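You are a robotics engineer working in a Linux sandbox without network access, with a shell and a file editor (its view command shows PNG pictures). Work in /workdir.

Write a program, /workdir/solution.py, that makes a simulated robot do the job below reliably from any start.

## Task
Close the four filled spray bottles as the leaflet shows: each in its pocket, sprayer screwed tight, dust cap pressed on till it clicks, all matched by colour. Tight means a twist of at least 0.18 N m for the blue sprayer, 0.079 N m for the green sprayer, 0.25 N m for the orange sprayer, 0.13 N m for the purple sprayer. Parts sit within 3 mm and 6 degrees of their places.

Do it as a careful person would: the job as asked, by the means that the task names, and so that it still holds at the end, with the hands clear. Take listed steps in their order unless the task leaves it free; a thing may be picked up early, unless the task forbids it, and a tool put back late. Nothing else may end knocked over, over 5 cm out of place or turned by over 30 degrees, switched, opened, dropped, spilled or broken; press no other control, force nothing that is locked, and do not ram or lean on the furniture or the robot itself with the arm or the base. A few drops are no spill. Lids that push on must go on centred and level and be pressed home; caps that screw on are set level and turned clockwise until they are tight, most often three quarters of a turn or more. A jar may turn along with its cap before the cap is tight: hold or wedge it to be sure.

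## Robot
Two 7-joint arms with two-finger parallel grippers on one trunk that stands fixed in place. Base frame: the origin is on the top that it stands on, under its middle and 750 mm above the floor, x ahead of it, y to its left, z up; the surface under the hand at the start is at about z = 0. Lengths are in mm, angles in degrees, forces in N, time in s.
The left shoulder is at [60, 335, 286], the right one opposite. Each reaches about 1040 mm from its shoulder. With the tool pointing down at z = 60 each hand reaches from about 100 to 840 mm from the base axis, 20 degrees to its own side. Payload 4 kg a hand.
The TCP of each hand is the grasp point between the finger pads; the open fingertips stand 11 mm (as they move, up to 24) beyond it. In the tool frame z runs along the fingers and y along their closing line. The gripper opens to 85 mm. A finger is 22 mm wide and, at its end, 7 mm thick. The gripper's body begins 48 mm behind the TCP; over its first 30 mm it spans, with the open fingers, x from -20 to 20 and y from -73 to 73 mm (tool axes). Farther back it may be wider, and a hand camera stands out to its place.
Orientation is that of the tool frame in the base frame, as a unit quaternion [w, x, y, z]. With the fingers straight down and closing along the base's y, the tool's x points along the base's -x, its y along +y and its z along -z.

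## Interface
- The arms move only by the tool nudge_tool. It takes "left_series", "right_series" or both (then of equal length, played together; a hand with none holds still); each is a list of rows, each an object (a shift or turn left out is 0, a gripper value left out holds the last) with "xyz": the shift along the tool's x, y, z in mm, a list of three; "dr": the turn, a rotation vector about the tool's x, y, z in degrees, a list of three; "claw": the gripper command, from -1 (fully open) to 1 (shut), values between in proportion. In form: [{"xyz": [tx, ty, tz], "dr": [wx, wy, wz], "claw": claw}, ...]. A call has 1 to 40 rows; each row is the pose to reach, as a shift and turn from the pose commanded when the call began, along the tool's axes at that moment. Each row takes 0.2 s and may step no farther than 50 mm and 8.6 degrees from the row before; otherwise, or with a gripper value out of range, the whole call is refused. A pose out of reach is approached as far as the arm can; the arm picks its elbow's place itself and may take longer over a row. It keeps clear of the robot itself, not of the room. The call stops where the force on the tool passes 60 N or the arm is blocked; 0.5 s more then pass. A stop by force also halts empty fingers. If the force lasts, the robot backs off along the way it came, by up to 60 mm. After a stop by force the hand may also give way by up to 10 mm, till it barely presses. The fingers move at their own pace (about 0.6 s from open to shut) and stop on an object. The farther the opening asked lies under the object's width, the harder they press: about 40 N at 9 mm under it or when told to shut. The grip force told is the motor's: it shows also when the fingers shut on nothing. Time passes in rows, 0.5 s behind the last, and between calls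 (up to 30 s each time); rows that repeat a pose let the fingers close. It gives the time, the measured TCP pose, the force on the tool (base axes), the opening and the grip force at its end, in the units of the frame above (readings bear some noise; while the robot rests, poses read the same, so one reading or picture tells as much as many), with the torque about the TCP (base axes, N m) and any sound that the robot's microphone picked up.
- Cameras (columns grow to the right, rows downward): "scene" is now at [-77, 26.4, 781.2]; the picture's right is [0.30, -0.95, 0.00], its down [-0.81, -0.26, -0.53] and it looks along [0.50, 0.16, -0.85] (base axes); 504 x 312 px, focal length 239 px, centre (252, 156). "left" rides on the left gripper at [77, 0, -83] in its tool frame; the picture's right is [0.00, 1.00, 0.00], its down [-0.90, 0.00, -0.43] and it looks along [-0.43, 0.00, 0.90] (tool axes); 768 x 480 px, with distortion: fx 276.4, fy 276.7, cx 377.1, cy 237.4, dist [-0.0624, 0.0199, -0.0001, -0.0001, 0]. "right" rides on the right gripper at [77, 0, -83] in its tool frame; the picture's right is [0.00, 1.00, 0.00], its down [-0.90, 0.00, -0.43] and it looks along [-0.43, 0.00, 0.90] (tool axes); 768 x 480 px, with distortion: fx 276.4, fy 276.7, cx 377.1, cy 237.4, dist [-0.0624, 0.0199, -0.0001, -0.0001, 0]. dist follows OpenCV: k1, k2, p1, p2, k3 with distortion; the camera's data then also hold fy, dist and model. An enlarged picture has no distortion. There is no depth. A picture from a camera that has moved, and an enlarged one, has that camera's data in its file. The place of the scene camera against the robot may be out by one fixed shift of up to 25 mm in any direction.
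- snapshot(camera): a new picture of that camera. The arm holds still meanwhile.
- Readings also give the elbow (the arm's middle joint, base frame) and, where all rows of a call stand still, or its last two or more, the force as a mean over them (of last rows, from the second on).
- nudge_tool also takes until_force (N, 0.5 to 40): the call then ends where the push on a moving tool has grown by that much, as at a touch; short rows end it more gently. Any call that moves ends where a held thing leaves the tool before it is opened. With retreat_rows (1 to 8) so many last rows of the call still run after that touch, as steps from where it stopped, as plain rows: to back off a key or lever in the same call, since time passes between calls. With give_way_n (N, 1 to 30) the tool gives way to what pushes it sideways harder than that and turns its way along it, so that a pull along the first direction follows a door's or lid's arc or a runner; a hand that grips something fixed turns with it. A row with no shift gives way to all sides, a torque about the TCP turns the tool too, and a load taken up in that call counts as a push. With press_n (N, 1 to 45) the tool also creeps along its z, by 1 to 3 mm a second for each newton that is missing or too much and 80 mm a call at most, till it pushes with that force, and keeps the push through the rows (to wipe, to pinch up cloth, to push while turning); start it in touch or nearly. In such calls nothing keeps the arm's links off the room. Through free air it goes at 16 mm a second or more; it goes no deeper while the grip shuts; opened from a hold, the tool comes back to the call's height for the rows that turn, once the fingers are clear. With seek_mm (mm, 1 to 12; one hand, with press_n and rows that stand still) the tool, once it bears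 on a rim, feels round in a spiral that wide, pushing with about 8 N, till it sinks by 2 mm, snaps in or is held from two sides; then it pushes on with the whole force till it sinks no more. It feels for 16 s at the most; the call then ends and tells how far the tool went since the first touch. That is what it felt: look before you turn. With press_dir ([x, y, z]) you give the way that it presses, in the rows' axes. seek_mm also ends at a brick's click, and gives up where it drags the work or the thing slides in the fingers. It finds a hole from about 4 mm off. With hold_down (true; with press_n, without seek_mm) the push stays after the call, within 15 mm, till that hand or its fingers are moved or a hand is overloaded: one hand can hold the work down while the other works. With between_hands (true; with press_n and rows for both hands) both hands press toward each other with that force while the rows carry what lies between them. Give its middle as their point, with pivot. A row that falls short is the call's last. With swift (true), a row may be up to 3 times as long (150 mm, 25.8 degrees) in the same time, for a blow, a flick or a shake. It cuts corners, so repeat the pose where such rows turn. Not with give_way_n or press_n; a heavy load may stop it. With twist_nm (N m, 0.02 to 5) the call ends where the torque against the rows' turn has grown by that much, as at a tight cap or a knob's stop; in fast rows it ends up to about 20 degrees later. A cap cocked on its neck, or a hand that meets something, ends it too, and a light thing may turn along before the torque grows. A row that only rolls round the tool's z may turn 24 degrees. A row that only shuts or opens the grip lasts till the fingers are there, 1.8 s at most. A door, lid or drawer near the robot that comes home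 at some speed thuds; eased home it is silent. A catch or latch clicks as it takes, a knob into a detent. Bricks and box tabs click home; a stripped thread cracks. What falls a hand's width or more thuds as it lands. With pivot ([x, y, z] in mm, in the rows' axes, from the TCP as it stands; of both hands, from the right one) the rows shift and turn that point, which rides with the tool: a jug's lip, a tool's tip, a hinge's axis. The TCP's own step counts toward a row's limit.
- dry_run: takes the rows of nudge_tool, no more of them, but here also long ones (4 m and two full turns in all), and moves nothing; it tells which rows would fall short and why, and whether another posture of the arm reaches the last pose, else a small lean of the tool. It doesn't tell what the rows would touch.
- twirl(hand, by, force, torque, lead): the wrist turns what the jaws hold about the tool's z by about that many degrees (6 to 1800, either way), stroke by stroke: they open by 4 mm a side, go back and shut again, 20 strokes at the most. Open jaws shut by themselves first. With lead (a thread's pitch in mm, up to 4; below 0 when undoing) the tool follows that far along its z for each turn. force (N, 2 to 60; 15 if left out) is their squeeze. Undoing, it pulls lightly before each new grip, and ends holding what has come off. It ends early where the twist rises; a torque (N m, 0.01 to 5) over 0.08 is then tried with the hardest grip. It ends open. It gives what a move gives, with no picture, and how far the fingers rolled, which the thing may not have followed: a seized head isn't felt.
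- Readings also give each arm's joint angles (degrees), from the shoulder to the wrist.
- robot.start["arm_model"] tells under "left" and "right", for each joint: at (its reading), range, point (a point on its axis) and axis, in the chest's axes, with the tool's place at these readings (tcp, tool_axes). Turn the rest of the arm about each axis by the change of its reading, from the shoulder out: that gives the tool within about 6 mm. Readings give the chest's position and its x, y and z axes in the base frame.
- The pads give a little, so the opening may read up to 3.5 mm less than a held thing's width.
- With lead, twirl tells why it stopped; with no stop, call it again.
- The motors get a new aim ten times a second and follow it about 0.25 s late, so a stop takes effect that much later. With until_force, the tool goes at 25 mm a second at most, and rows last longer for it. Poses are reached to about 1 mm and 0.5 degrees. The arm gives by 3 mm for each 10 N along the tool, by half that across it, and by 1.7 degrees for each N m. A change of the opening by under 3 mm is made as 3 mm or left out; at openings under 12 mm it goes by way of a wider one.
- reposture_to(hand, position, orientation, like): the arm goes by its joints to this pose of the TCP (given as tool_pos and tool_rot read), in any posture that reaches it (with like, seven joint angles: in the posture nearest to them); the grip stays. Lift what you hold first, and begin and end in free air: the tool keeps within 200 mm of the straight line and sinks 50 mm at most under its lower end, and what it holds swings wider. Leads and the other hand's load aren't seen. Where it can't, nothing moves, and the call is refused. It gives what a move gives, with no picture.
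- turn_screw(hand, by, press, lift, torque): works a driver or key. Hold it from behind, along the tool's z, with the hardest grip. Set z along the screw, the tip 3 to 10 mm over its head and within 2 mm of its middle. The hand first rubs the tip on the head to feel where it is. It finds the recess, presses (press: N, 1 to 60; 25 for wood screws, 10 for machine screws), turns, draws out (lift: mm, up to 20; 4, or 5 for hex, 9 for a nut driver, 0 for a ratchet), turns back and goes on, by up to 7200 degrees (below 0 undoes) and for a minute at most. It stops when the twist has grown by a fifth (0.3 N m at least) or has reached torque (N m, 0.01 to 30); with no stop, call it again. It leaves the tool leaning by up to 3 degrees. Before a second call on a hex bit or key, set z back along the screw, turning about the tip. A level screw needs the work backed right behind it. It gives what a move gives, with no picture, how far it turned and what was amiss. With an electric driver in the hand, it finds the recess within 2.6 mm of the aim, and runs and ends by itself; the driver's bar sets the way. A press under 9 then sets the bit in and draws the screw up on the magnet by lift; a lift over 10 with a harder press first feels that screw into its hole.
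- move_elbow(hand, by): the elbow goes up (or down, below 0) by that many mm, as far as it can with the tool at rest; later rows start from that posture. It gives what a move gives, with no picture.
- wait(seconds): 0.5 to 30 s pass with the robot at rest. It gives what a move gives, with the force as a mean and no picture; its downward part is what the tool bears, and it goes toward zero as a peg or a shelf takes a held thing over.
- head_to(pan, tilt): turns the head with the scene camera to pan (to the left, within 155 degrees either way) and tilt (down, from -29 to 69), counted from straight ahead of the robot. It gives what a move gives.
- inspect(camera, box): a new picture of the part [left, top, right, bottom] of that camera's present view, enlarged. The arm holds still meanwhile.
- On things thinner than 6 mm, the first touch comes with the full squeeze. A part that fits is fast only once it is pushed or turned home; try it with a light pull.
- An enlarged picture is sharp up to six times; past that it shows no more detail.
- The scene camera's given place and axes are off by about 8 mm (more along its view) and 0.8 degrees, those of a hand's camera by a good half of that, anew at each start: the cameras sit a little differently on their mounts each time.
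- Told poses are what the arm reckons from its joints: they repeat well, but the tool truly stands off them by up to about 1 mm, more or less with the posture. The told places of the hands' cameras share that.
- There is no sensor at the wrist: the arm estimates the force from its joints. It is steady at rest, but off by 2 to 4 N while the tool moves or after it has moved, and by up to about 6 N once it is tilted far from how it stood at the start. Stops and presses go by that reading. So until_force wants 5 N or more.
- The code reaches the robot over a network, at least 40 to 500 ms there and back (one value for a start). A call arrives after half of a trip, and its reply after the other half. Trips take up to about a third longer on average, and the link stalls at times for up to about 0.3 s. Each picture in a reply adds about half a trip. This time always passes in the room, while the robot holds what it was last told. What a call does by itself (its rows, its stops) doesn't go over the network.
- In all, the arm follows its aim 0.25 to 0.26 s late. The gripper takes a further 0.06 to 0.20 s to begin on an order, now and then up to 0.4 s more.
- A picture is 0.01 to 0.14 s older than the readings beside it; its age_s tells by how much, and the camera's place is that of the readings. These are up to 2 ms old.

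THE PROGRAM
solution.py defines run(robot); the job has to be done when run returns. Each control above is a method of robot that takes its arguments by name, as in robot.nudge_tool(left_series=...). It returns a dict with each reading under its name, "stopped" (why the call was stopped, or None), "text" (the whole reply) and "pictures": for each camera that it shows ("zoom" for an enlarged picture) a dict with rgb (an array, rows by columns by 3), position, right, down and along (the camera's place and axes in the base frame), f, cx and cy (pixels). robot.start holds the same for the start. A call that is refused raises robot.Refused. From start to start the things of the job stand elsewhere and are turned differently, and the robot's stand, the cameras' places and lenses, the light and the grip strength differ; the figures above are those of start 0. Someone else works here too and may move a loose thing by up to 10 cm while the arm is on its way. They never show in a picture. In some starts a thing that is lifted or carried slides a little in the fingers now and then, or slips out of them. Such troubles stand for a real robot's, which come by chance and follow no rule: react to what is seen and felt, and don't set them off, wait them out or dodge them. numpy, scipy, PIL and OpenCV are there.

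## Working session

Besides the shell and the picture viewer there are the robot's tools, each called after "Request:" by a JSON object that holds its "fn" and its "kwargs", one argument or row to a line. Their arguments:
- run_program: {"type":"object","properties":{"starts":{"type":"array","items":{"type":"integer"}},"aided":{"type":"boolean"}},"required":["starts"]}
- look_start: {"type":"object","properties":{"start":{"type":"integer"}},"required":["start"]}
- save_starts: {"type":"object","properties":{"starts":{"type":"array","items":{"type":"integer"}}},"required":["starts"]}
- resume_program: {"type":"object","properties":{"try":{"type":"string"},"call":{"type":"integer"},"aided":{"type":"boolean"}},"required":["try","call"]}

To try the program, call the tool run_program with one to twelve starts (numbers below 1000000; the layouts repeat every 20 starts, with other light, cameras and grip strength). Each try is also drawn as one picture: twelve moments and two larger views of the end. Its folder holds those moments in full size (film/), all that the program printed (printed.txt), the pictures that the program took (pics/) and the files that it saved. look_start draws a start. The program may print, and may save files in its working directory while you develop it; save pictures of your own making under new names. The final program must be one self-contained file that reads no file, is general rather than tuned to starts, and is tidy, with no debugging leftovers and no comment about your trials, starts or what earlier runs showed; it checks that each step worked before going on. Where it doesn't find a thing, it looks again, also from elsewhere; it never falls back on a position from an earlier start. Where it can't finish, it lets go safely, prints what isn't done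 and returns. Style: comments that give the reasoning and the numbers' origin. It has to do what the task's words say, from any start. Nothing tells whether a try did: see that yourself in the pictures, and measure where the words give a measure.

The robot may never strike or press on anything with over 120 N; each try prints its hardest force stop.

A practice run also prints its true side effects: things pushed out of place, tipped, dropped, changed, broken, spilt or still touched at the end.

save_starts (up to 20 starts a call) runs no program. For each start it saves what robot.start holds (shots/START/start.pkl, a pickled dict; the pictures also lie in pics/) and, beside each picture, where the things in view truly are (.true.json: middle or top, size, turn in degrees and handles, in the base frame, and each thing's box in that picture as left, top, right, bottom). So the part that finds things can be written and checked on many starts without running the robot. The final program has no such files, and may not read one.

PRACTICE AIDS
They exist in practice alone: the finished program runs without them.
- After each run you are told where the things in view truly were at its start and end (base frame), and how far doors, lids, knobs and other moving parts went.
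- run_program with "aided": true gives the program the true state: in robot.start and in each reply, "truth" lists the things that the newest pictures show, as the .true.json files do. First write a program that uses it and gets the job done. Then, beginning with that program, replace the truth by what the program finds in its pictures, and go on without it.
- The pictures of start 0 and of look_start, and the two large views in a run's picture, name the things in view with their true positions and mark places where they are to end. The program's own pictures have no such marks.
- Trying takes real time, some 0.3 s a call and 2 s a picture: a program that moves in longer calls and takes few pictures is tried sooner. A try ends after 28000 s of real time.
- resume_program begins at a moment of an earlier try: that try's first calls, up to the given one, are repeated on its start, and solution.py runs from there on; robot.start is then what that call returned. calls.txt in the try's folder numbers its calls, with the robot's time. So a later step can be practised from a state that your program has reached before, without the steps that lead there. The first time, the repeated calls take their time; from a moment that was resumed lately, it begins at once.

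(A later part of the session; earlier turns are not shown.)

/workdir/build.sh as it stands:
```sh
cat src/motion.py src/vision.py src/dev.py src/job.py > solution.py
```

```bash
cd /workdir && sh build.sh && time python3 mock.py 0 2>&1 | tail -5; cat src/x_drop.py; cat sub.py; ls runs | tail -12
```

```text
def run(robot):
    job = Job(robot)
    rnd = np.random.default_rng(int(abs(robot.start["left_tool_pos"][0]) * 1000 + abs(robot.start["right_tool_pos"][1]) * 10))
    job.find_block()
    arm = job.use(job.left)
    job.calibrate(arm)
    order = {kind: job.survey_rack(kind, COLOURS) for kind in ("cap", "sprayer")}
    for kind in ("sprayer", "cap"):
        for colour in order[kind]:
            try:
                if (kind, colour) not in job.place:
                    continue
                load, heading = job.take_from_rack(kind, colour, 3.5 if kind == "sprayer" else 10.0, 90.0)
                start, phase = load.foot, rnd.choice(5, p=[0.25, 0.3, 0.15, 0.15, 0.15])
                if kind == "sprayer":
                    path = [start + 35 * UP, start + rnd.uniform(55, 78) * UP - 3.5 * toward(job.row - 90.0), at(start, 218.0),
                            at((start + job.pocket[colour]) / 2, 218.0), at(job.pocket[colour] + rnd.uniform(-30, 30, 3), 218.0)]
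                else:
                    path = [start + 35 * UP, at(start, 150.0), at(0.8 * start + 0.2 * job.pocket[colour], 155.0),
                            at((start + job.pocket[colour]) / 2, 160.0), at(job.pocket[colour] + rnd.uniform(-30, 30, 3), 170.0)]
                for p in path[:phase + 1]:
                    load.carry(p, step=18.0, hold=0)
                where = load.foot
                arm.grip(SIZE[kind] + 3.0)
                job.load = None
                arm.go(at(arm.pos + (25, 0, 0), max(arm.pos[2], 235.0)), None, None, width=85.0, hold=2)
                job.look(arm, f"dropped_{kind}_{colour}")
                arm.go(at(arm.pos + (20, -60, 0), 240.0), -50.0, 0.0, hold=2)
                job.look(arm, f"dropped_{kind}_{colour}")
                note("DROP", kind, colour, phase, where.round(), TRUE.get(colour + (" sprayer" if kind == "sprayer" else " dust cap")))
            except Setback as why:
                note("SETBACK", kind, colour, why)
                job.load = None
                with suppress(Setback):
                    job.let_go()
def sub(path, old, new):
    s=open(path).read()
    assert s.count(old)==1, (path, s.count(old), old)
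    open(path,'w').write(s.replace(old,new))
def between(path, start, end, new):
    s=open(path).read(); a=s.index(start); b=s.index(end,a)
    open(path,'w').write(s[:a]+new+s[b:])
024_start52
024_start55
024_start57
024_start58
025_start60
025_start61
025_start63
025_start65
025_start67
025_start69
025_start73
025_start78
real	0m0.608s
user	0m0.629s
sys	0m0.095s
```

```bash
cd /workdir && cat mock.py; python3 mock.py 0; echo rc $?
```

```text
"""Kinematic stand-in for the robot with faked vision: only catches coding errors in the control flow."""
import sys, os, random, tempfile, numpy as np
src=open('/workdir/solution.py').read(); os.chdir(tempfile.mkdtemp())
G={}; exec(compile(src,'solution.py','exec'),G); globals().update({k:v for k,v in G.items() if not k.startswith('__')})
class R:
    class Refused(Exception): pass
    def __init__(s,seed,p):
        s.rnd=random.Random(seed); s.p=p; s.t=0; s.n=0
        s.pose={'left':[np.array([385.,494,370]),frame(180)],'right':[np.array([373.,51,268]),frame(180)]}
        s.w={'left':85.,'right':85.}; s.F={'left':0.,'right':0.}; s.hold={'left':None,'right':None}
        bx=s.rnd.choice([230,300]); by=s.rnd.choice([200,270])
        s.pk={c:np.array([bx+i*37.5,by+j*37.5,30.]) for c,(i,j) in zip(COLOURS,((1,1),(1,-1),(-1,1),(-1,-1)))}
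        s.obj={}
        for k,c in enumerate(COLOURS):
            s.obj['bottle',c]=np.array([bx-5+98*(k%2),by-170-60*(k//2),4.]); s.obj['sprayer',c]=np.array([bx-30+50*k,by+150,82.]); s.obj['cap',c]=np.array([bx-30+50*k,by+200,82.])
        s.start=s.reply()
    def reply(s,stop=None,text=''):
        d={'stopped':stop,'text':text,'time':s.t}
        for h,(p,r) in s.pose.items():
            j7=wrap(bearing(r[:,0])-bearing(p-SHOULDER[h]))*(1 if h=='right' else -1)
            d.update({h+'_tool_pos':p.round(1),h+'_tool_rot':np.roll(Rotation.from_matrix(r).as_quat(),1),h+'_grip_width':s.w[h],h+'_gripper_force':0,h+'_force':np.array([0,0,s.F[h]]),h+'_wrist_torque':np.array([0,0,s.F[h]*0.009*s.rnd.uniform(.6,1.6)]),h+'_joint angles':[0]*6+[j7],h+'_elbow':SHOULDER[h]+(0,s.rnd.uniform(-90,90),400)})
        return d
    def move_elbow(s,hand,by): s.t+=2; return s.reply()
    def wait(s,seconds): return s.reply()
    def snapshot(s,camera): return {}
    def nudge_tool(s,left_series=None,right_series=None,until_force=None,press_n=None,pivot=None):
        h='left' if left_series else 'right'; rows=left_series or right_series; s.n+=1; s.t+=0.8+0.2*len(rows)
        assert 1<=len(rows)<=40,len(rows)
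        p0,r0=s.pose[h]; pv=np.array(pivot or (0,0,0.)); text=''; s.F[h]=0
        for row in rows:
            r=r0@Rotation.from_rotvec(row.get('dr',[0,0,0]),degrees=True).as_matrix(); p=p0+r0@(np.array(row.get('xyz',[0,0,0.]))+pv)-r@pv
            pp,pr=s.pose[h]; d=Rotation.from_matrix(pr.T@r).as_rotvec(degrees=True)
            assert np.linalg.norm(p-pp)<=50 and np.linalg.norm(d)<=(24 if np.abs(d[:2]).max()<1e-3 and np.linalg.norm(p-pp)<1e-3 and not any(row.get("xyz",[0])) and pivot is None else 8.6),(row,d,p-pp)
            s.pose[h]=[p,r]
            if s.hold[h]:
                key,off=s.hold[h]; f=p+r@off
                if s.rnd.random()<s.p/150: s.hold[h]=None; s.w[h]=SQUEEZE[key[0]]; s.obj[key]=s.home; return s.reply('the held thing left the tool')
                near=span(f,s.pk[key[1]])<9
                low={'bottle':8,'sprayer':88.7,'cap':102}[key[0]] if near else s.home[2]
                if near and until_force and s.rnd.random()<s.p: low={'bottle':27,'sprayer':96.5,'cap':126}[key[0]]
                s.obj[key]=f
                if until_force and f[2]<low: s.pose[h][0]=p+(low-f[2])*UP; s.obj[key]=at(f,low); return s.reply('changed by as much as was asked')
            if 'claw' in row:
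                w=(1-row['claw'])*42.5; s.w[h]=w
                if s.hold[h] and w>SIZE[s.hold[h][0][0]]: s.hold[h]=None
                if len(rows)==1:
                    for key,f in s.obj.items():
                        tip=p+TIP*r[:,2]
                        if span(f,tip)<6 and 0<tip[2]-f[2]<(50 if key[0]=='bottle' else 22) and w<SIZE[key[0]]:
                            if w==0: s.w[h]=16.5
                            else: s.w[h]=SIZE[key[0]]; s.hold[h]=(key,r.T@(f-p)); s.home=f.copy()
        if press_n:
            s.F[h]=press_n
            if press_n>15 and s.rnd.random()>s.p: text='heard: snap'
        return s.reply(None,text)
for seed in range(int(sys.argv[1])):
    rb=R(seed,0 if seed==0 else 0.3 if seed%2 else 0.1); J=G['Job']
    J.look=lambda s,arm,name=0:None
    J.find_rings=lambda s,v,a,r:{c:p.copy() for c,p in rb.pk.items()}
    J.calibrate=lambda s,arm:arm.go(at(s.block,195),-80,0)
    J.find_pocket=lambda s,v,c:rb.pk[c].copy()
    def find(s,v,k,c,a,r):
        if k=='capped':
            if span(rb.obj['cap',c],rb.pk[c])>9: return None
            k='sprayer'
        if k=='sprayer' and a[2]==85: a=at(a,88.)
        f=rb.obj[k,c]
        return None if span(f,a)>r+10 or abs(f[2]-a[2])>5 or rb.rnd.random()<rb.p/3 else at(f,a[2])
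    J.find=find; G["Load"].measure=lambda s,v,lifted=0:True
    if 'mock_patch' in G: G['mock_patch'](J,rb)
    G['run'](rb); print('seed',seed,'t',round(rb.t),'calls',rb.n,[round(f[2]) for f in rb.obj.values()])
rc 0
```

```bash
cd /workdir && python3 mock.py 4; echo rc $?; cat runs/../tw2.py; cat tw3.py
```

```text
All four bottles are closed.
seed 0 t 755 calls 386 [8, 89, 102, 8, 89, 102, 8, 89, 102, 8, 89, 102]
Not done: the green bottle into its pocket (it is not to be seen in its place), nor the steps that follow on it.
Not done: the purple sprayer onto its bottle (the held thing left the tool), nor the steps that follow on it.
Not done: the blue sprayer onto its bottle (the collar would not go over the neck), nor the steps that follow on it.
seed 1 t 2079 calls 908 [8, 82, 82, 8, 82, 82, 8, 89, 102, 8, 82, 82]
All four bottles are closed.
seed 2 t 1029 calls 501 [8, 89, 102, 8, 89, 102, 8, 89, 102, 8, 89, 102]
Not done: the blue bottle into its pocket (it would not go in), nor the steps that follow on it.
Not done: the orange bottle into its pocket (it would not go in), nor the steps that follow on it.
Not done: the green sprayer onto its bottle (the collar would not go over the neck), nor the steps that follow on it.
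seed 3 t 2772 calls 1157 [4, 82, 82, 8, 82, 82, 4, 82, 82, 8, 89, 102]
rc 0
import re,glob,sys,collections,numpy as np
A=collections.defaultdict(list); T=collections.defaultdict(list)
for d in sorted(glob.glob(sys.argv[1]+'_*')):
    y0={}; last={}; first={}; tw=None
    for l in open(d+'/log.txt'):
        m=re.match(r'TWIST (\w+) (\S+) (\S+) \[(.*?)\]',l)
        if m: tw=(m.group(1),float(m.group(2)),float(m.group(3)),[float(x) for x in m.group(4).split()]); T[tw[0],round(tw[1],1)].append((tw[2],np.hypot(*tw[3][:2]),tw[3][2]))
        m=re.match(r'YAW (\w+) \((.*), (\d+)\) (\S+)',l)
        if m and m.group(4)!='None':
            c=m.group(1); a=float(m.group(4))
            if c not in y0: y0[c]=a; continue
            last[c]=(a-y0[c])%360+360; first.setdefault(c,last[c])
        if 'crack' in l: print('CRACK',d,l)
    for c in last: A[c].append(f"{first[c]:.0f}>{last[c]:.0f}")
for c in A: print(c,*A[c])
for k in sorted(T):
    a=np.array(T[k]); print(k,len(a),'twist %.2f+-%.2f side %.1f Fz %.0f'%(a[:,0].mean(),a[:,0].std(),a[:,1].mean(),a[:,2].mean()))
import re,glob,sys,collections,numpy as np
for col in sys.argv[2:]:
  for d in sorted(glob.glob(sys.argv[1]+'_*')):
    y0=None; tw=None; out=[]; side=''; b0=None
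    for l in open(d+'/log.txt'):
        m=re.search(r'\] ([lr]) n.* w (\S+) (\S+)',l)
        if m: side=m.group(1); gf=m.group(3)
        m=re.match(r'TWIST (\w+) (\S+) (\S+) \[(.*?)\]',l)
        if m and m.group(1)==col: tw=(float(m.group(2)),float(m.group(3)),np.hypot(*[float(x) for x in m.group(4).split()][:2]),side,gf)
        m=re.match(r'YAW (\w+) \((.*), (\d+)\) (\S+) .* by (\S+)',l)
        if m and m.group(1)==col and m.group(4)!='None':
            a=float(m.group(4))
            if y0 is None: y0=a; continue
            if tw: out.append((f"{tw[3]}{tw[4]} " if not out else '')+f"{tw[0]:g}:F{tw[2]:.0f}/{tw[1]*100:.0f}/{(a-y0)%360-90:.0f}/{'-' if b0 is None else round((b0-float(m.group(5))+180)%360-180)}"); tw=None; b0=float(m.group(5))
        if l.startswith('TIGHT '+col) or l.startswith('SETBACK the '+col+' sprayer sc'): break
    print(d[-2:],col[:2],' '.join(out))
```

Request:
{"fn": "run_program", "kwargs": {
  "starts": [89,98,82,84,86,88,90,91],
  "aided": true
}}

```text
start 89: the program ran to its end; ended at 951 s after 703 calls; force stops 0; side effects: none; picture: runs/026_start89/film.png
truly, at the start (base frame, mm): fresh cleaner bottle middle [330.0, 113.0, 48.0], turned 6.0 degrees; mint cleaner bottle middle [427.0, 124.0, 48.0], turned 46.0 degrees; orange cleaner bottle middle [337.0, 53.0, 48.0], turned 86.0 degrees; lavender cleaner bottle middle [434.0, 64.0, 48.0], turned 126.0 degrees; blue sprayer middle [297.0, 451.0, 57.0], turned -97.0 degrees; blue dust cap middle [254.0, 507.0, 96.0], turned -7.0 degrees; green sprayer middle [396.0, 438.0, 57.0], turned -97.0 degrees; green dust cap middle [303.0, 500.0, 96.0], turned -7.0 degrees; orange sprayer middle [247.0, 457.0, 57.0], turned -97.0 degrees; orange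 dust cap middle [353.0, 494.0, 96.0], turned -7.0 degrees; purple sprayer middle [346.0, 444.0, 57.0], turned -97.0 degrees; purple dust cap middle [402.0, 487.0, 96.0], turned -7.0 degrees; green sprayer button middle [396.0, 438.0, 114.0], slid to -0.0 (shut 0.0, open 6.0); purple sprayer button middle [346.0, 444.0, 114.0], slid to -0.0 (shut 0.0, open 6.0); blue sprayer button middle [297.0, 451.0, 114.0], slid to -0.0 (shut 0.0, open 6.0); orange sprayer button middle [247.0, 457.0, 114.0], slid to -0.0 (shut 0.0, open 6.0)
truly, at the end (base frame, mm): fresh cleaner bottle middle [341.0, 304.0, 52.0], turned 171.0 degrees; mint cleaner bottle middle [339.0, 229.0, 52.0], turned -33.0 degrees; orange cleaner bottle middle [265.0, 304.0, 52.0], turned 24.0 degrees; lavender cleaner bottle middle [264.0, 230.0, 52.0], turned -81.0 degrees; blue sprayer middle [341.0, 304.0, 60.0], turned 19.0 degrees; blue dust cap middle [341.0, 304.0, 116.0], turned -6.0 degrees; green sprayer middle [339.0, 229.0, 60.0], turned 125.0 degrees; green dust cap middle [339.0, 229.0, 116.0], turned -45.0 degrees; orange sprayer middle [265.0, 304.0, 60.0], turned 174.0 degrees; orange dust cap middle [265.0, 304.0, 116.0], turned 17.0 degrees; purple sprayer middle [264.0, 230.0, 60.0], turned -8.0 degrees; purple dust cap middle [264.0, 230.0, 116.0], turned -27.0 degrees; dust cap middle [395.0, -198.0, 112.0], turned 40.0 degrees; black spray button middle [395.0, -198.0, 113.0], slid to -0.0 (shut 0.0, open 6.0); sprayer middle [395.0, -198.0, 56.0], turned 40.0 degrees; dust cap middle [472.0, -227.0, 112.0], turned -70.0 degrees
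truly, parts that move: green sprayer button slides from 0 (shut) to 6 (open) mm: -0 at the start, -0 to -0 on the way, -0 at the end; purple sprayer button slides from 0 (shut) to 6 (open) mm: -0 at the start, -0 to -0 on the way, -0 at the end; blue sprayer button slides from 0 (shut) to 6 (open) mm: -0 at the start, -0 to -0 on the way, -0 at the end; orange sprayer button slides from 0 (shut) to 6 (open) mm: -0 at the start, -0 to -0 on the way, -0 at the end; black spray button slides from 0 (shut) to 6 (open) mm: -0 at the start, -0 to -0 on the way, -0 at the end
All four bottles are closed.

start 98: the program ran to its end; ended at 898 s after 604 calls; force stops 0; side effects: none; picture: runs/026_start98/film.png
truly, at the start (base frame, mm): fresh cleaner bottle middle [230.0, 115.0, 48.0], turned 3.0 degrees; mint cleaner bottle middle [328.0, 121.0, 48.0], turned 43.0 degrees; orange cleaner bottle middle [234.0, 55.0, 48.0], turned 83.0 degrees; lavender cleaner bottle middle [331.0, 61.0, 48.0], turned 123.0 degrees; green sprayer middle [293.0, 446.0, 57.0], turned -82.0 degrees; orange dust cap middle [237.0, 489.0, 96.0], turned 8.0 degrees; purple sprayer middle [244.0, 439.0, 57.0], turned -82.0 degrees; purple dust cap middle [286.0, 496.0, 96.0], turned 8.0 degrees; capping leaflet middle [524.0, 158.0, 133.0], turned -83.0 degrees; filled bottle tray middle [281.0, 88.0, 6.0], turned -87.0 degrees; green sprayer button middle [293.0, 446.0, 114.0], slid to -0.0 (shut 0.0, open 6.0); dust cap middle [295.0, -198.0, 112.0], turned 40.0 degrees; black spray button middle [295.0, -198.0, 113.0], slid to -0.0 (shut 0.0, open 6.0); pink spray button middle [452.0, -195.0, 106.0], slid to -0.0 (shut 0.0, open 6.0); sprayer middle [295.0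, -198.0, 56.0], turned 40.0 degrees; dust cap middle [372.0, -227.0, 112.0], turned -70.0 degrees
truly, at the end (base frame, mm): fresh cleaner bottle middle [275.0, 308.0, 52.0], turned -178.0 degrees; mint cleaner bottle middle [276.0, 234.0, 52.0], turned -140.0 degrees; orange cleaner bottle middle [201.0, 309.0, 52.0], turned -107.0 degrees; lavender cleaner bottle middle [201.0, 235.0, 52.0], turned -62.0 degrees; blue sprayer middle [275.0, 308.0, 60.0], turned 36.0 degrees; blue dust cap middle [275.0, 308.0, 116.0], turned -7.0 degrees; green sprayer middle [276.0, 234.0, 60.0], turned 16.0 degrees; green dust cap middle [276.0, 234.0, 116.0], turned -40.0 degrees; orange sprayer middle [201.0, 309.0, 60.0], turned 25.0 degrees; orange dust cap middle [201.0, 309.0, 116.0], turned -11.0 degrees; purple sprayer middle [201.0, 235.0, 60.0], turned 4.0 degrees; purple dust cap middle [201.0, 235.0, 116.0], turned -36.0 degrees; dust cap middle [372.0, -227.0, 112.0], turned -70.0 degrees; white spray button middle [372.0, -227.0, 113.0], slid to -0.0 (shut 0.0, open 6.0); dust cap middle [295.0, -198.0, 112.0], turned 40.0 degrees; black spray button middle [295.0, -198.0, 113.0], slid to -0.0 (shut 0.0, open 6.0)
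truly, parts that move: green sprayer button slides from 0 (shut) to 6 (open) mm: -0 at the start, -0 to -0 on the way, -0 at the end; black spray button slides from 0 (shut) to 6 (open) mm: -0 at the start, -0 to -0 on the way, -0 at the end; pink spray button slides from 0 (shut) to 6 (open) mm: -0 at the start, -0 to -0 on the way, -0 at the end; purple sprayer button slides from 0 (shut) to 6 (open) mm: -0 at the start, -0 to -0 on the way, -0 at the end; blue sprayer button slides from 0 (shut) to 6 (open) mm: -0 at the start, -0 to -0 on the way, -0 at the end; orange sprayer button slides from 0 (shut) to 6 (open) mm: -0 at the start, -0 to -0 on the way, -0 at the end; white spray button slides from 0 (shut) to 6 (open) mm: -0 at the start, -0 to -0 on the way, -0 at the end
All four bottles are closed.

start 82: the program ran to its end; ended at 791 s after 531 calls; force stops 0; side effects: none; picture: runs/026_start82/film.png
truly, at the start (base frame, mm): fresh cleaner bottle middle [330.0, 56.0, 48.0], turned 12.0 degrees; mint cleaner bottle middle [425.0, 76.0, 48.0], turned 52.0 degrees; orange cleaner bottle middle [342.0, -3.0, 48.0], turned 92.0 degrees; lavender cleaner bottle middle [437.0, 17.0, 48.0], turned 132.0 degrees; blue sprayer middle [315.0, 388.0, 57.0], turned -83.0 degrees; blue dust cap middle [260.0, 432.0, 96.0], turned 7.0 degrees; green sprayer middle [415.0, 400.0, 57.0], turned -83.0 degrees; green dust cap middle [309.0, 438.0, 96.0], turned 7.0 degrees; orange sprayer middle [266.0, 382.0, 57.0], turned -83.0 degrees; orange dust cap middle [359.0, 444.0, 96.0], turned 7.0 degrees; purple sprayer middle [365.0, 394.0, 57.0], turned -83.0 degrees; purple dust cap middle [409.0, 450.0, 96.0], turned 7.0 degrees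; green sprayer button middle [415.0, 400.0, 114.0], slid to -0.0 (shut 0.0, open 6.0); purple sprayer button middle [365.0, 394.0, 114.0], slid to -0.0 (shut 0.0, open 6.0); blue sprayer button middle [315.0, 388.0, 114.0], slid to -0.0 (shut 0.0, open 6.0); orange sprayer button middle [266.0, 382.0, 114.0], slid to -0.0 (shut 0.0, open 6.0)
truly, at the end (base frame, mm): fresh cleaner bottle middle [338.0, 257.0, 52.0], turned 180.0 degrees; mint cleaner bottle middle [337.0, 183.0, 52.0], turned -125.0 degrees; orange cleaner bottle middle [263.0, 259.0, 52.0], turned -103.0 degrees; lavender cleaner bottle middle [263.0, 183.0, 52.0], turned -66.0 degrees; blue sprayer middle [338.0, 257.0, 60.0], turned 17.0 degrees; blue dust cap middle [338.0, 257.0, 116.0], turned -16.0 degrees; green sprayer middle [337.0, 183.0, 60.0], turned 20.0 degrees; green dust cap middle [337.0, 183.0, 116.0], turned -29.0 degrees; orange sprayer middle [263.0, 259.0, 60.0], turned 9.0 degrees; orange dust cap middle [263.0, 259.0, 116.0], turned -21.0 degrees; purple sprayer middle [263.0, 183.0, 60.0], turned -9.0 degrees; purple dust cap middle [263.0, 183.0, 116.0], turned -36.0 degrees; dust cap middle [395.0, -248.0, 112.0], turned 40.0 degrees; black spray button middle [395.0, -248.0, 113.0], slid to -0.0 (shut 0.0, open 6.0); sprayer middle [395.0, -248.0, 56.0], turned 40.0 degrees; dust cap middle [472.0, -277.0, 112.0], turned -70.0 degrees
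truly, parts that move: green sprayer button slides from 0 (shut) to 6 (open) mm: -0 at the start, -0 to -0 on the way, -0 at the end; purple sprayer button slides from 0 (shut) to 6 (open) mm: -0 at the start, -0 to -0 on the way, -0 at the end; blue sprayer button slides from 0 (shut) to 6 (open) mm: -0 at the start, -0 to -0 on the way, -0 at the end; orange sprayer button slides from 0 (shut) to 6 (open) mm: -0 at the start, -0 to -0 on the way, -0 at the end; black spray button slides from 0 (shut) to 6 (open) mm: -0 at the start, -0 to -0 on the way, -0 at the end
All four bottles are closed.

start 84: the program ran to its end; ended at 840 s after 605 calls; force stops 0; side effects: none; picture: runs/026_start84/film.png
truly, at the start (base frame, mm): fresh cleaner bottle middle [286.0, 115.0, 48.0], turned 3.0 degrees; mint cleaner bottle middle [384.0, 121.0, 48.0], turned 43.0 degrees; orange cleaner bottle middle [290.0, 55.0, 48.0], turned 83.0 degrees; lavender cleaner bottle middle [387.0, 61.0, 48.0], turned 123.0 degrees; blue sprayer middle [259.0, 459.0, 57.0], turned -84.0 degrees; green sprayer middle [358.0, 469.0, 57.0], turned -84.0 degrees; orange sprayer middle [209.0, 454.0, 57.0], turned -84.0 degrees; orange dust cap middle [304.0, 514.0, 96.0], turned 6.0 degrees; purple sprayer middle [309.0, 464.0, 57.0], turned -84.0 degrees; purple dust cap middle [354.0, 519.0, 96.0], turned 6.0 degrees; green sprayer button middle [358.0, 469.0, 114.0], slid to -0.0 (shut 0.0, open 6.0); purple sprayer button middle [309.0, 464.0, 114.0], slid to -0.0 (shut 0.0, open 6.0); dust cap middle [677.0, 603.0, 108.0], turned -103.0 degrees; white spray button middle [677.0, 603.0, 109.0], slid to -0.0 (shut 0.0, open 6.0); sprayer middle [677.0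, 603.0, 52.0], turned -103.0 degrees; sprayer rack middle [281.0, 486.0, 43.0], turned -84.0 degrees
truly, at the end (base frame, mm): fresh cleaner bottle middle [289.0, 307.0, 52.0], turned -175.0 degrees; mint cleaner bottle middle [289.0, 234.0, 52.0], turned -141.0 degrees; orange cleaner bottle middle [214.0, 308.0, 52.0], turned -104.0 degrees; lavender cleaner bottle middle [214.0, 234.0, 52.0], turned -75.0 degrees; blue sprayer middle [289.0, 307.0, 60.0], turned 39.0 degrees; blue dust cap middle [289.0, 307.0, 116.0], turned -8.0 degrees; green sprayer middle [289.0, 234.0, 60.0], turned 17.0 degrees; green dust cap middle [289.0, 234.0, 116.0], turned -25.0 degrees; orange sprayer middle [214.0, 308.0, 60.0], turned 28.0 degrees; orange dust cap middle [214.0, 308.0, 116.0], turned -10.0 degrees; purple sprayer middle [214.0, 234.0, 60.0], turned -9.0 degrees; purple dust cap middle [214.0, 234.0, 116.0], turned -34.0 degrees; dust cap middle [345.0, -198.0, 112.0], turned 40.0 degrees; black spray button middle [345.0, -198.0, 113.0], slid to -0.0 (shut 0.0, open 6.0); dust cap middle [422.0, -227.0, 112.0], turned -70.0 degrees; white spray button middle [422.0, -227.0, 113.0], slid to -0.0 (shut 0.0, open 6.0)
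truly, parts that move: green sprayer button slides from 0 (shut) to 6 (open) mm: -0 at the start, -0 to -0 on the way, -0 at the end; purple sprayer button slides from 0 (shut) to 6 (open) mm: -0 at the start, -0 to -0 on the way, -0 at the end; white spray button slides from 0 (shut) to 6 (open) mm: -0 at the start, -0 to -0 on the way, -0 at the end; black spray button slides from 0 (shut) to 6 (open) mm: -0 at the start, -0 to -0 on the way, -0 at the end; orange sprayer button slides from 0 (shut) to 6 (open) mm: -0 at the start, -0 to -0 on the way, -0 at the end; blue sprayer button slides from 0 (shut) to 6 (open) mm: -0 at the start, -0 to -0 on the way, -0 at the end
All four bottles are closed.

start 86: the program ran to its end; ended at 841 s after 558 calls; force stops 0; side effects: none; picture: runs/026_start86/film.png
truly, at the start (base frame, mm): fresh cleaner bottle middle [282.0, 90.0, 48.0], turned -1.0 degrees; mint cleaner bottle middle [379.0, 88.0, 48.0], turned 39.0 degrees; orange cleaner bottle middle [281.0, 30.0, 48.0], turned 79.0 degrees; lavender cleaner bottle middle [378.0, 28.0, 48.0], turned 119.0 degrees; blue sprayer middle [265.0, 404.0, 57.0], turned -76.0 degrees; green sprayer middle [363.0, 428.0, 57.0], turned -76.0 degrees; green dust cap middle [254.0, 453.0, 96.0], turned 14.0 degrees; orange dust cap middle [302.0, 465.0, 96.0], turned 14.0 degrees; purple sprayer middle [314.0, 416.0, 57.0], turned -76.0 degrees; purple dust cap middle [351.0, 476.0, 96.0], turned 14.0 degrees; green sprayer button middle [363.0, 428.0, 114.0], slid to -0.0 (shut 0.0, open 6.0); filled bottle tray middle [330.0, 59.0, 6.0], turned -91.0 degrees; purple sprayer button middle [314.0, 416.0, 114.0], slid to -0.0 (shut 0.0, open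 6.0); blue sprayer button middle [265.0, 404.0, 114.0], slid to -0.0 (shut 0.0, open 6.0); capping block middle [252.0, 220.0, 15.0], turned -90.0 degrees; dust cap middle [676.0, 543.0, 108.0], turned -122.0 degrees
truly, at the end (base frame, mm): fresh cleaner bottle middle [288.0, 256.0, 52.0], turned 165.0 degrees; mint cleaner bottle middle [286.0, 182.0, 52.0], turned -138.0 degrees; orange cleaner bottle middle [212.0, 259.0, 52.0], turned -113.0 degrees; lavender cleaner bottle middle [211.0, 183.0, 52.0], turned -69.0 degrees; blue sprayer middle [288.0, 256.0, 60.0], turned 13.0 degrees; blue dust cap middle [288.0, 256.0, 116.0], turned -18.0 degrees; green sprayer middle [286.0, 182.0, 60.0], turned 14.0 degrees; green dust cap middle [286.0, 182.0, 116.0], turned -33.0 degrees; orange sprayer middle [212.0, 259.0, 60.0], turned 6.0 degrees; orange dust cap middle [212.0, 259.0, 116.0], turned -26.0 degrees; purple sprayer middle [211.0, 183.0, 60.0], turned -7.0 degrees; purple dust cap middle [211.0, 183.0, 116.0], turned -44.0 degrees; dust cap middle [345.0, -248.0, 112.0], turned 40.0 degrees; black spray button middle [345.0, -248.0, 113.0], slid to -0.0 (shut 0.0, open 6.0); dust cap middle [422.0, -277.0, 112.0], turned -70.0 degrees; white spray button middle [422.0, -277.0, 113.0], slid to -0.0 (shut 0.0, open 6.0)
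truly, parts that move: green sprayer button slides from 0 (shut) to 6 (open) mm: -0 at the start, -0 to -0 on the way, -0 at the end; purple sprayer button slides from 0 (shut) to 6 (open) mm: -0 at the start, -0 to -0 on the way, -0 at the end; blue sprayer button slides from 0 (shut) to 6 (open) mm: -0 at the start, -0 to -0 on the way, -0 at the end; orange sprayer button slides from 0 (shut) to 6 (open) mm: -0 at the start, -0 to -0 on the way, -0 at the end; black spray button slides from 0 (shut) to 6 (open) mm: -0 at the start, -0 to -0 on the way, -0 at the end; white spray button slides from 0 (shut) to 6 (open) mm: -0 at the start, -0 to -0 on the way, -0 at the end
All four bottles are closed.

start 88: the program ran to its end; ended at 861 s after 564 calls; force stops 0; side effects: none; picture: runs/026_start88/film.png
truly, at the start (base frame, mm): fresh cleaner bottle middle [310.0, 124.0, 48.0], turned 5.0 degrees; mint cleaner bottle middle [407.0, 134.0, 48.0], turned 45.0 degrees; orange cleaner bottle middle [315.0, 65.0, 48.0], turned 85.0 degrees; lavender cleaner bottle middle [412.0, 74.0, 48.0], turned 125.0 degrees; blue sprayer middle [287.0, 451.0, 57.0], turned -99.0 degrees; green sprayer middle [386.0, 435.0, 57.0], turned -99.0 degrees; green dust cap middle [295.0, 500.0, 96.0], turned -9.0 degrees; orange dust cap middle [344.0, 492.0, 96.0], turned -9.0 degrees; purple sprayer middle [336.0, 443.0, 57.0], turned -99.0 degrees; purple dust cap middle [394.0, 484.0, 96.0], turned -9.0 degrees; green sprayer button middle [386.0, 435.0, 114.0], slid to -0.0 (shut 0.0, open 6.0); purple sprayer button middle [336.0, 443.0, 114.0], slid to -0.0 (shut 0.0, open 6.0); dust cap middle [395.0, -198.0, 112.0], turned 40.0 degrees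; black spray button middle [395.0, -198.0, 113.0], slid to -0.0 (shut 0.0, open 6.0); sprayer rack middle [316.0, 472.0, 43.0], turned -99.0 degrees; dust cap middle [734.0, 572.0, 108.0], turned -72.0 degrees
truly, at the end (base frame, mm): fresh cleaner bottle middle [339.0, 308.0, 52.0], turned 165.0 degrees; mint cleaner bottle middle [340.0, 232.0, 52.0], turned -144.0 degrees; orange cleaner bottle middle [264.0, 308.0, 52.0], turned -106.0 degrees; lavender cleaner bottle middle [264.0, 232.0, 52.0], turned -76.0 degrees; blue sprayer middle [339.0, 308.0, 60.0], turned 18.0 degrees; blue dust cap middle [339.0, 308.0, 116.0], turned -6.0 degrees; green sprayer middle [340.0, 232.0, 60.0], turned 15.0 degrees; green dust cap middle [340.0, 232.0, 116.0], turned -21.0 degrees; orange sprayer middle [264.0, 308.0, 60.0], turned 28.0 degrees; orange dust cap middle [264.0, 308.0, 116.0], turned -7.0 degrees; purple sprayer middle [264.0, 232.0, 60.0], turned -4.0 degrees; purple dust cap middle [264.0, 232.0, 116.0], turned -26.0 degrees; dust cap middle [395.0, -198.0, 112.0], turned 40.0 degrees; black spray button middle [395.0, -198.0, 113.0], slid to -0.0 (shut 0.0, open 6.0); dust cap middle [472.0, -227.0, 112.0], turned -70.0 degrees; sprayer middle [395.0, -198.0, 56.0], turned 40.0 degrees
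truly, parts that move: green sprayer button slides from 0 (shut) to 6 (open) mm: -0 at the start, -0 to -0 on the way, -0 at the end; purple sprayer button slides from 0 (shut) to 6 (open) mm: -0 at the start, -0 to -0 on the way, -0 at the end; black spray button slides from 0 (shut) to 6 (open) mm: -0 at the start, -0 to -0 on the way, -0 at the end; orange sprayer button slides from 0 (shut) to 6 (open) mm: -0 at the start, -0 to -0 on the way, -0 at the end; blue sprayer button slides from 0 (shut) to 6 (open) mm: -0 at the start, -0 to -0 on the way, -0 at the end; white spray button slides from 0 (shut) to 6 (open) mm: -0 at the start, -0 to -0 on the way, -0 at the end
All four bottles are closed.

start 90: the program ran to its end; ended at 840 s after 551 calls; force stops 0; side effects: none; picture: runs/026_start90/film.png
truly, at the start (base frame, mm): fresh cleaner bottle middle [245.0, 80.0, 48.0], turned 1.0 degrees; mint cleaner bottle middle [342.0, 81.0, 48.0], turned 41.0 degrees; orange cleaner bottle middle [246.0, 20.0, 48.0], turned 81.0 degrees; lavender cleaner bottle middle [343.0, 21.0, 48.0], turned 121.0 degrees; blue sprayer middle [267.0, 413.0, 57.0], turned -87.0 degrees; green sprayer middle [367.0, 418.0, 57.0], turned -87.0 degrees; green dust cap middle [265.0, 463.0, 96.0], turned 3.0 degrees; orange sprayer middle [218.0, 410.0, 57.0], turned -87.0 degrees; orange dust cap middle [315.0, 465.0, 96.0], turned 3.0 degrees; purple sprayer middle [317.0, 415.0, 57.0], turned -87.0 degrees; purple dust cap middle [365.0, 468.0, 96.0], turned 3.0 degrees; green sprayer button middle [367.0, 418.0, 114.0], slid to -0.0 (shut 0.0, open 6.0); purple sprayer button middle [317.0, 415.0, 114.0], slid to -0.0 (shut 0.0, open 6.0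); blue sprayer button middle [267.0, 413.0, 114.0], slid to -0.0 (shut 0.0, open 6.0); filled bottle tray middle [294.0, 51.0, 6.0], turned -89.0 degrees; sprayer rack middle [291.0, 439.0, 43.0], turned -87.0 degrees
truly, at the end (base frame, mm): fresh cleaner bottle middle [289.0, 257.0, 52.0], turned -180.0 degrees; mint cleaner bottle middle [289.0, 182.0, 52.0], turned -141.0 degrees; orange cleaner bottle middle [214.0, 257.0, 52.0], turned -112.0 degrees; lavender cleaner bottle middle [214.0, 182.0, 52.0], turned -71.0 degrees; blue sprayer middle [289.0, 257.0, 60.0], turned 26.0 degrees; blue dust cap middle [289.0, 257.0, 116.0], turned -19.0 degrees; green sprayer middle [289.0, 182.0, 60.0], turned 10.0 degrees; green dust cap middle [289.0, 182.0, 116.0], turned -33.0 degrees; orange sprayer middle [214.0, 257.0, 60.0], turned 7.0 degrees; orange dust cap middle [214.0, 257.0, 116.0], turned -26.0 degrees; purple sprayer middle [214.0, 182.0, 60.0], turned -10.0 degrees; purple dust cap middle [214.0, 182.0, 116.0], turned -44.0 degrees; dust cap middle [345.0, -248.0, 112.0], turned 40.0 degrees; black spray button middle [345.0, -248.0, 113.0], slid to -0.0 (shut 0.0, open 6.0); dust cap middle [422.0, -277.0, 112.0], turned -70.0 degrees; white spray button middle [422.0, -277.0, 113.0], slid to -0.0 (shut 0.0, open 6.0)
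truly, parts that move: green sprayer button slides from 0 (shut) to 6 (open) mm: -0 at the start, -0 to -0 on the way, -0 at the end; purple sprayer button slides from 0 (shut) to 6 (open) mm: -0 at the start, -0 to -0 on the way, -0 at the end; blue sprayer button slides from 0 (shut) to 6 (open) mm: -0 at the start, -0 to -0 on the way, -0 at the end; black spray button slides from 0 (shut) to 6 (open) mm: -0 at the start, -0 to -0 on the way, -0 at the end; orange sprayer button slides from 0 (shut) to 6 (open) mm: -0 at the start, -0 to -0 on the way, -0 at the end; white spray button slides from 0 (shut) to 6 (open) mm: -0 at the start, -0 to -0 on the way, -0 at the end
All four bottles are closed.

start 91: the program ran to its end; ended at 717 s after 479 calls; force stops 0; side effects: spilled 9 ml or g; something was spilt; picture: runs/026_start91/film.png
truly, at the start (base frame, mm): fresh cleaner bottle middle [327.0, 66.0, 48.0], turned 2.0 degrees; mint cleaner bottle middle [424.0, 70.0, 48.0], turned 42.0 degrees; orange cleaner bottle middle [329.0, 6.0, 48.0], turned 82.0 degrees; lavender cleaner bottle middle [426.0, 10.0, 48.0], turned 122.0 degrees; blue sprayer middle [281.0, 374.0, 57.0], turned -86.0 degrees; blue dust cap middle [227.0, 420.0, 96.0], turned 4.0 degrees; green sprayer middle [380.0, 382.0, 57.0], turned -86.0 degrees; green dust cap middle [277.0, 424.0, 96.0], turned 4.0 degrees; orange sprayer middle [231.0, 370.0, 57.0], turned -86.0 degrees; orange dust cap middle [327.0, 428.0, 96.0], turned 4.0 degrees; purple sprayer middle [330.0, 378.0, 57.0], turned -86.0 degrees; purple dust cap middle [376.0, 432.0, 96.0], turned 4.0 degrees; purple sprayer button middle [330.0, 378.0, 114.0], slid to -0.0 (shut 0.0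, open 6.0); green sprayer button middle [380.0, 382.0, 114.0], slid to -0.0 (shut 0.0, open 6.0); blue sprayer button middle [281.0, 374.0, 114.0], slid to -0.0 (shut 0.0, open 6.0); filled bottle tray middle [376.0, 38.0, 6.0], turned -88.0 degrees
truly, at the end (base frame, mm): fresh cleaner bottle middle [339.0, 255.0, 52.0], turned 171.0 degrees; mint cleaner bottle middle [337.0, 182.0, 52.0], turned -142.0 degrees; orange cleaner bottle middle [263.0, 258.0, 52.0], turned -114.0 degrees; lavender cleaner bottle middle [280.0, 98.0, 32.0], turned 49.0 degrees; blue sprayer middle [339.0, 255.0, 60.0], turned 18.0 degrees; blue dust cap middle [339.0, 255.0, 116.0], turned -39.0 degrees; green sprayer middle [337.0, 182.0, 60.0], turned 14.0 degrees; green dust cap middle [337.0, 182.0, 116.0], turned -29.0 degrees; orange sprayer middle [263.0, 258.0, 60.0], turned 31.0 degrees; orange dust cap middle [263.0, 258.0, 116.0], turned -20.0 degrees; purple sprayer middle [330.0, 378.0, 57.0], turned -86.0 degrees; purple dust cap middle [376.0, 432.0, 96.0], turned 4.0 degrees; dust cap middle [395.0, -248.0, 112.0], turned 40.0 degrees; black spray button middle [395.0, -248.0, 113.0], slid to -0.0 (shut 0.0, open 6.0); sprayer middle [395.0, -248.0, 56.0], turned 40.0 degrees; dust cap middle [472.0, -277.0, 112.0], turned -70.0 degrees
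truly, parts that move: purple sprayer button slides from 0 (shut) to 6 (open) mm: -0 at the start, -0 to -0 on the way, -0 at the end; green sprayer button slides from 0 (shut) to 6 (open) mm: -0 at the start, -0 to -0 on the way, -0 at the end; blue sprayer button slides from 0 (shut) to 6 (open) mm: -0 at the start, -0 to -0 on the way, -0 at the end; orange sprayer button slides from 0 (shut) to 6 (open) mm: -0 at the start, -0 to -0 on the way, -0 at the end; black spray button slides from 0 (shut) to 6 (open) mm: -0 at the start, -0 to -0 on the way, -0 at the end
Not done: the purple bottle into its pocket (the bottle is nowhere to be seen standing), nor the steps that follow on it.
```

```bash
cd /workdir && cp -r src old/src_026 && cd runs && python3 ../tw2.py 026 | head -8; grep -H "SETBACK\|TIGHT " 026_*/log.txt | cut -c1-170; sed -n 1,400p 026_start91/log.txt | grep -n -B25 -A25 "SETBACK" | cut -c1-230 | head -90
```

```text
green 450>450 450>450 451>451 450>450 451>452 449>450 451>451 450>451
purple 450>451 451>450 450>450 450>451 450>450 450>451 450>451
blue 439>450 441>451 440>451 440>451 439>450 440>451 442>450 440>451
orange 435>450 436>449 433>449 437>451 435>450 434>450 436>450 435>448
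('blue', 6.0) 8 twist 0.17+-0.08 side 6.1 Fz 28
('blue', 6.7) 8 twist 0.17+-0.10 side 7.2 Fz 29
('blue', 7.4) 9 twist 0.28+-0.07 side 8.2 Fz 28
('blue', 8.1) 10 twist 0.36+-0.10 side 9.3 Fz 29
026_start82/log.txt:TIGHT green 0.56 -0.02 127.1
026_start82/log.txt:TIGHT purple 0.36 0.01 125.3
026_start82/log.txt:TIGHT blue 0.41 -0.06 125.1
026_start82/log.txt:TIGHT orange 0.46 -0.02 126.2
026_start84/log.txt:TIGHT green 0.59 -0.01 126.8
026_start84/log.txt:TIGHT purple 0.22 0.09 125.3
026_start84/log.txt:TIGHT blue 0.26 0.05 125.2
026_start84/log.txt:TIGHT orange 0.41 -0.01 126.4
026_start86/log.txt:TIGHT green 0.53 0.06 127.1
026_start86/log.txt:TIGHT purple 0.3 0.02 125.8
026_start86/log.txt:TIGHT blue 0.29 0.04 125.5
026_start86/log.txt:TIGHT orange 0.43 0.1 126.4
026_start88/log.txt:TIGHT blue 0.38 0.09 125.2
026_start88/log.txt:TIGHT green 0.54 -0.15 126.5
026_start88/log.txt:TIGHT purple 0.4 -0.07 125.1
026_start88/log.txt:TIGHT orange 0.55 -0.07 126.6
026_start89/log.txt:TIGHT blue 0.37 0.0 125.2
026_start89/log.txt:TIGHT green 0.6 -0.01 127.8
026_start89/log.txt:TIGHT green 0.54 -0.01 127.9
026_start89/log.txt:SETBACK the green sprayer screwed tight it did not get tight
026_start89/log.txt:TIGHT green 0.59 -0.09 127.5
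026_start89/log.txt:TIGHT purple 0.35 0.01 126.0
026_start89/log.txt:TIGHT orange 0.52 -0.0 128.1
026_start89/log.txt:TIGHT orange 0.38 0.01 126.2
026_start90/log.txt:TIGHT green 0.45 0.19 126.6
026_start90/log.txt:TIGHT purple 0.43 0.12 125.2
026_start90/log.txt:TIGHT blue 0.5 0.04 125.4
026_start90/log.txt:TIGHT orange 0.59 0.13 126.8
026_start91/log.txt:SETBACK the purple bottle into its pocket stopped in row 11 (right hand): the held thing left the tool; the commanded pose is now the measured one
026_start91/log.txt:SETBACK the purple bottle into its pocket the bottle is nowhere to be seen standing
026_start91/log.txt:SETBACK the purple bottle into its pocket the bottle is nowhere to be seen standing
026_start91/log.txt:SETBACK the purple bottle into its pocket the bottle is nowhere to be seen standing
026_start91/log.txt:TIGHT green 0.57 -0.07 127.0
026_start91/log.txt:TIGHT blue 0.35 -0.1 125.3
026_start91/log.txt:TIGHT orange 0.44 -0.04 125.8
026_start98/log.txt:TIGHT green 0.47 0.2 127.3
026_start98/log.txt:TIGHT purple 0.4 0.2 126.0
026_start98/log.txt:TIGHT blue 0.4 0.14 125.2
026_start98/log.txt:TIGHT orange 0.47 0.17 126.3
111-RING green [339.3 182.9  30. ] 0.68 [-0.2  0.9  0. ]
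112-  [132] r n3  [340.3, 183.2, 97.1] h45 l-0 j [80, 52, 38, 74, -33, 65, 6] F [1.2, -0.8, -1.4] Tz -0.18 w 38.0 28.1 ey -2 
113-  [134] r n3  [339.5, 182.8, 96.1] h45 l-0 j [80, 52, 38, 74, -33, 65, 6] F [1.2, -0.3, -1.0] Tz -0.15 w 38.0 28.6 ey -2 
114-  [138] r n16 {'until_force': 6} [339.4, 182.4, 70.5] h45 l-0 j [80, 54, 37, 75, -33, 62, 6] F [1.6, -0.7, -0.1] Tz -0.02 w 38.0 28.2 ey 5 ['TOUCH']
115-HOP bottle green [-0.18 -0.18 -0.  ] 7.9
116-  [139] r n1  [339.3, 182.3, 70.4] h45 l-0 j [80, 54, 37, 75, -33, 62, 6] F [1.7, -0.5, -0.3] Tz -0.03 w 54.3 0.0 ey 5 
117-  [140] r n3  [339.2, 182.5, 130.6] h45 l-0 j [80, 49, 38, 72, -30, 69, 4] F [0.1, -1.0, -1.6] Tz -0.08 w 54.3 0.0 ey -14 
118-  [141] r n4  [364.6, 207.6, 149.9] h45 l0 j [76, 52, 38, 60, -30, 76, 2] F [1.5, -0.3, -0.2] Tz -0.19 w 54.3 0.0 ey -5 
119-PIC 25 placed_bottle_green
120-FIND bottle green [338.4 182.8   8. ] 0.98 err [-0.6  0.8  0.2]
121-  [144] r n7  [426.3, 53.3, 149.1] h90 l0 j [62, 40, 28, 83, -20, 62, 59] F [0.6, 0.2, -2.4] Tz -0.12 w 57.4 0.0 ey -93 
122-ELBOW right [ 205.  -107.9  613.3]
123-  [146] r n3  [425.4, 53.7, 141.3] h90 l0 j [58, 39, 20, 84, -14, 60, 55] F [1.4, 1.3, -0.6] Tz -0.01 w 57.4 0.0 ey -106 
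124-PIC 26 hover_bottle_purple
125-FIND bottle purple [426.1   9.3   4. ] 0.97 err [ 0.1 -0.7  0.2]
126-  [148] r n4  [426.0, 9.5, 126.0] h90 l-0 j [54, 37, 19, 92, -14, 54, 60] F [2.0, 0.3, -0.8] Tz -0.04 w 57.4 0.1 ey -127 
127-  [151] r n8 {'until_force': 8} [425.7, 9.1, 65.9] h90 l0 j [53, 42, 17, 94, -16, 46, 60] F [1.7, 0.1, -0.3] Tz -0.06 w 57.4 0.1 ey -106 
128-  [153] r n1  [425.7, 9.1, 66.1] h90 l0 j [53, 42, 17, 94, -16, 46, 60] F [1.8, -0.1, -0.1] Tz -0.04 w 38.8 35.2 ey -106 
129-PIC 27 gripped_bottle_purple
130-INHAND bottle purple False 0.0 0.95 [-0.2  0.1  0. ] err [-0.2 -0.9  0.2]
131-  [155] r n5  [427.1, 8.3, 103.7] h90 l-0 j [53, 39, 17, 93, -14, 51, 60] F [1.6, 0.8, -2.7] Tz -0.13 w 38.8 35.1 ey -122 
132-PIC 28 lifted_bottle_purple
133-INHAND bottle purple True (np.float64(0.4), np.float64(0.0), np.float64(0.98)) 0.98 [-0.2 -0.3  0. ] err [ 0.6 -0.5 -0.2]
134-  [156] r n5  [425.9, 8.5, 173.5] h90 l0 j [54, 33, 18, 88, -11, 61, 57] F [1.8, -0.3, -2.4] Tz -0.01 w 38.8 35.3 ey -146 
135-  [159] r n13  [285.1, 160.5, 173.0] h51 l0 j [81, 39, 28, 79, -19, 67, 0] F [2.6, -1.5, -0.6] Tz -0.09 w 28.1 0.0 ey -65 ['stopped in row 11 (right hand): the held thing left the tool; the commanded pose is now the measured o
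136:SETBACK the purple bottle into its pocket stopped in row 11 (right hand): the held thing left the tool; the commanded pose is now the measured one
137-  [160] r n1  [284.9, 160.7, 173.1] h51 l0 j [81, 39, 28, 79, -19, 67, 0] F [2.3, -1.3, -0.4] Tz -0.09 w 42.2 0.0 ey -65 
138-  [161] r n3  [284.6, 160.3, 195.5] h51 l0 j [81, 38, 28, 77, -18, 70, -1] F [0.0, -0.8, -1.3] Tz -0.25 w 42.2 0.0 ey -73 
139-PIC 29 setback
140-  [163] r n2  [284.8, 160.1, 195.2] h51 l0 j [80, 38, 28, 77, -18, 70, 0] F [0.0, -0.4, -1.0] Tz -0.18 w 42.2 0.1 ey -74 
141-  [165] r n8  [352.5, 159.7, 199.4] h90 l0 j [69, 41, 19, 68, -13, 73, 40] F [0.9, 0.4, 0.0] Tz -0.16 w 85.1 0.1 ey -75 
142-PIC 30 relocate_bottle_purple
143-FIND bottle purple
144-FIND bottle purple
145-FIND bottle purple
146-FIND bottle purple
147-  [167] r n2  [352.5, 159.7, 199.6] h90 l0 j [69, 41, 19, 68, -13, 73, 40] F [0.8, 0.6, 0.0] Tz -0.15 w 85.1 0.0 ey -75 
148-  [169] r n7  [282.7, 139.7, 200.9] h120 l0 j [71, 33, 11, 81, -6, 66, 60] F [2.1, 1.2, 0.4] Tz -0.03 w 85.1 0.1 ey -112 
149-PIC 31 relocate_bottle_purple
150-FIND bottle purple
151-FIND bottle purple
152-FIND bottle purple
153-FIND bottle purple
154-  [171] r n2  [281.7, 139.4, 200.7] h120 l0 j [71, 34, 10, 80, -6, 67, 61] F [1.6, 1.1, 0.0] Tz -0.05 w 85.1 0.1 ey -111 
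155-  [174] r n12  [412.1, 119.9, 199.8] h50 l-0 j [66, 42, 29, 69, -20, 74, 12] F [1.5, 0.7, -1.7] Tz -0.16 w 85.1 0.1 ey -74 
156-PIC 32 relocate_bottle_purple
157-FIND bottle purple
158-FIND bottle purple
159-FIND bottle purple
160-FIND bottle purple
161-  [176] r n2  [412.0, 119.9, 199.8] h50 l-0 j [66, 42, 29, 69, -20, 74, 12] F [1.4, 0.7, -1.7] Tz -0.17 w 85.1 0.1 ey -74 
162-  [179] r n10  [381.1, 71.7, 200.3] h-14 l-0 j [77, 38, 45, 83, -27, 71, -43] F [0.9, 0.7, -1.5] Tz -0.04 w 85.1 0.0 ey -77 
163-  [181] r n10  [352.1, 30.6, 199.6] h-70 l0 j [88, 37, 61, 94, -34, 70, -90] F [1.2, 0.1, 0.0] Tz -0.02 w 85.1 0.1 ey -75 
164-PIC 33 relocate_bottle_purple
165-FIND bottle purple
166-FIND bottle purple
167-FIND bottle purple
168-FIND bottle purple
169:SETBACK the purple bottle into its pocket the bottle is nowhere to be seen standing
170-  [183] r n1  [352.1, 30.5, 199.5] h-70 l0 j [88, 37, 61, 94, -34, 70, -90] F [1.2, 0.0, 0.0] Tz -0.03 w 85.1 0.1 ey -75 
171-  [184] r n2  [352.1, 30.5, 199.5] h-70 l0 j [88, 37, 61, 94, -34, 70, -90] F [1.0, 0.2, -0.1] Tz -0.02 w 85.1 0.0 ey -75 
172-PIC 34 setback
173-  [185] r n2  [352.1, 30.5, 199.5] h-70 l0 j [88, 37, 61, 94, -34, 70, -90] F [1.0, 0.1, 0.0] Tz -0.03 w 85.1 0.0 ey -75 
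174-  [188] r n12  [351.9, 95.0, 199.5] h10 l-0 j [78, 36, 38, 83, -23, 69, -26] F [1.2, -1.2, -0.7] Tz -0.07 w 85.1 0.0 ey -86 
175-  [192] r n13  [352.4, 159.5, 200.3] h90 l0 j [68, 41, 18, 68, -12, 73, 39] F [0.9, -0.8, -0.3] Tz -0.08 w 85.1 0.1 ey -76 
176-PIC 35 relocate_bottle_purple
177-FIND bottle purple
178-FIND bottle purple
179-FIND bottle purple
180-FIND bottle purple
181-  [194] r n2  [352.3, 159.5, 200.4] h90 l0 j [68, 41, 18, 68, -12, 73, 39] F [1.2, -0.8, -0.3] Tz -0.08 w 85.1 0.1 ey -76 
182-  [196] r n7  [281.9, 139.9, 199.5] h120 l0 j [72, 34, 12, 81, -7, 66, 61] F [2.3, -0.9, -0.6] Tz -0.08 w 85.1 0.1 ey -110 
183-PIC 36 relocate_bottle_purple
184-FIND bottle purple
185-FIND bottle purple
186-FIND bottle purple
187-FIND bottle purple
188-  [198] r n2  [282.1, 139.9, 199.4] h120 l0 j [72, 34, 12, 81, -7, 66, 61] F [2.1, -1.0, -0.6] Tz -0.08 w 85.1 0.1 ey -110 
189-  [201] r n12  [412.3, 118.9, 199.7] h50 l0 j [66, 42, 28, 68, -19, 74, 11] F [1.2, -0.4, 0.0] Tz -0.06 w 85.1 0.1 ey -75 
190-PIC 37 relocate_bottle_purple
191-FIND bottle purple
192-FIND bottle purple
193-FIND bottle purple
194-FIND bottle purple
195-  [203] r n2  [412.2, 119.0, 199.9] h50 l0 j [66, 42, 28, 68, -19, 74, 11] F [1.5, -0.5, -0.1] Tz -0.06 w 85.1 0.0 ey -75 
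196-  [206] r n10  [379.9, 71.4, 199.3] h-14 l-0 j [78, 38, 46, 83, -28, 70, -42] F [1.8, 0.3, -1.2] Tz -0.07 w 85.1 0.0 ey -77 
197-  [208] r n10  [351.9, 30.6, 201.0] h-70 l0 j [88, 37, 62, 94, -34, 70, -90] F [1.6, -0.3, -0.7] Tz -0.21 w 85.1 0.1 ey -74 
198-PIC 38 relocate_bottle_purple
199-FIND bottle purple
200-FIND bottle purple
```

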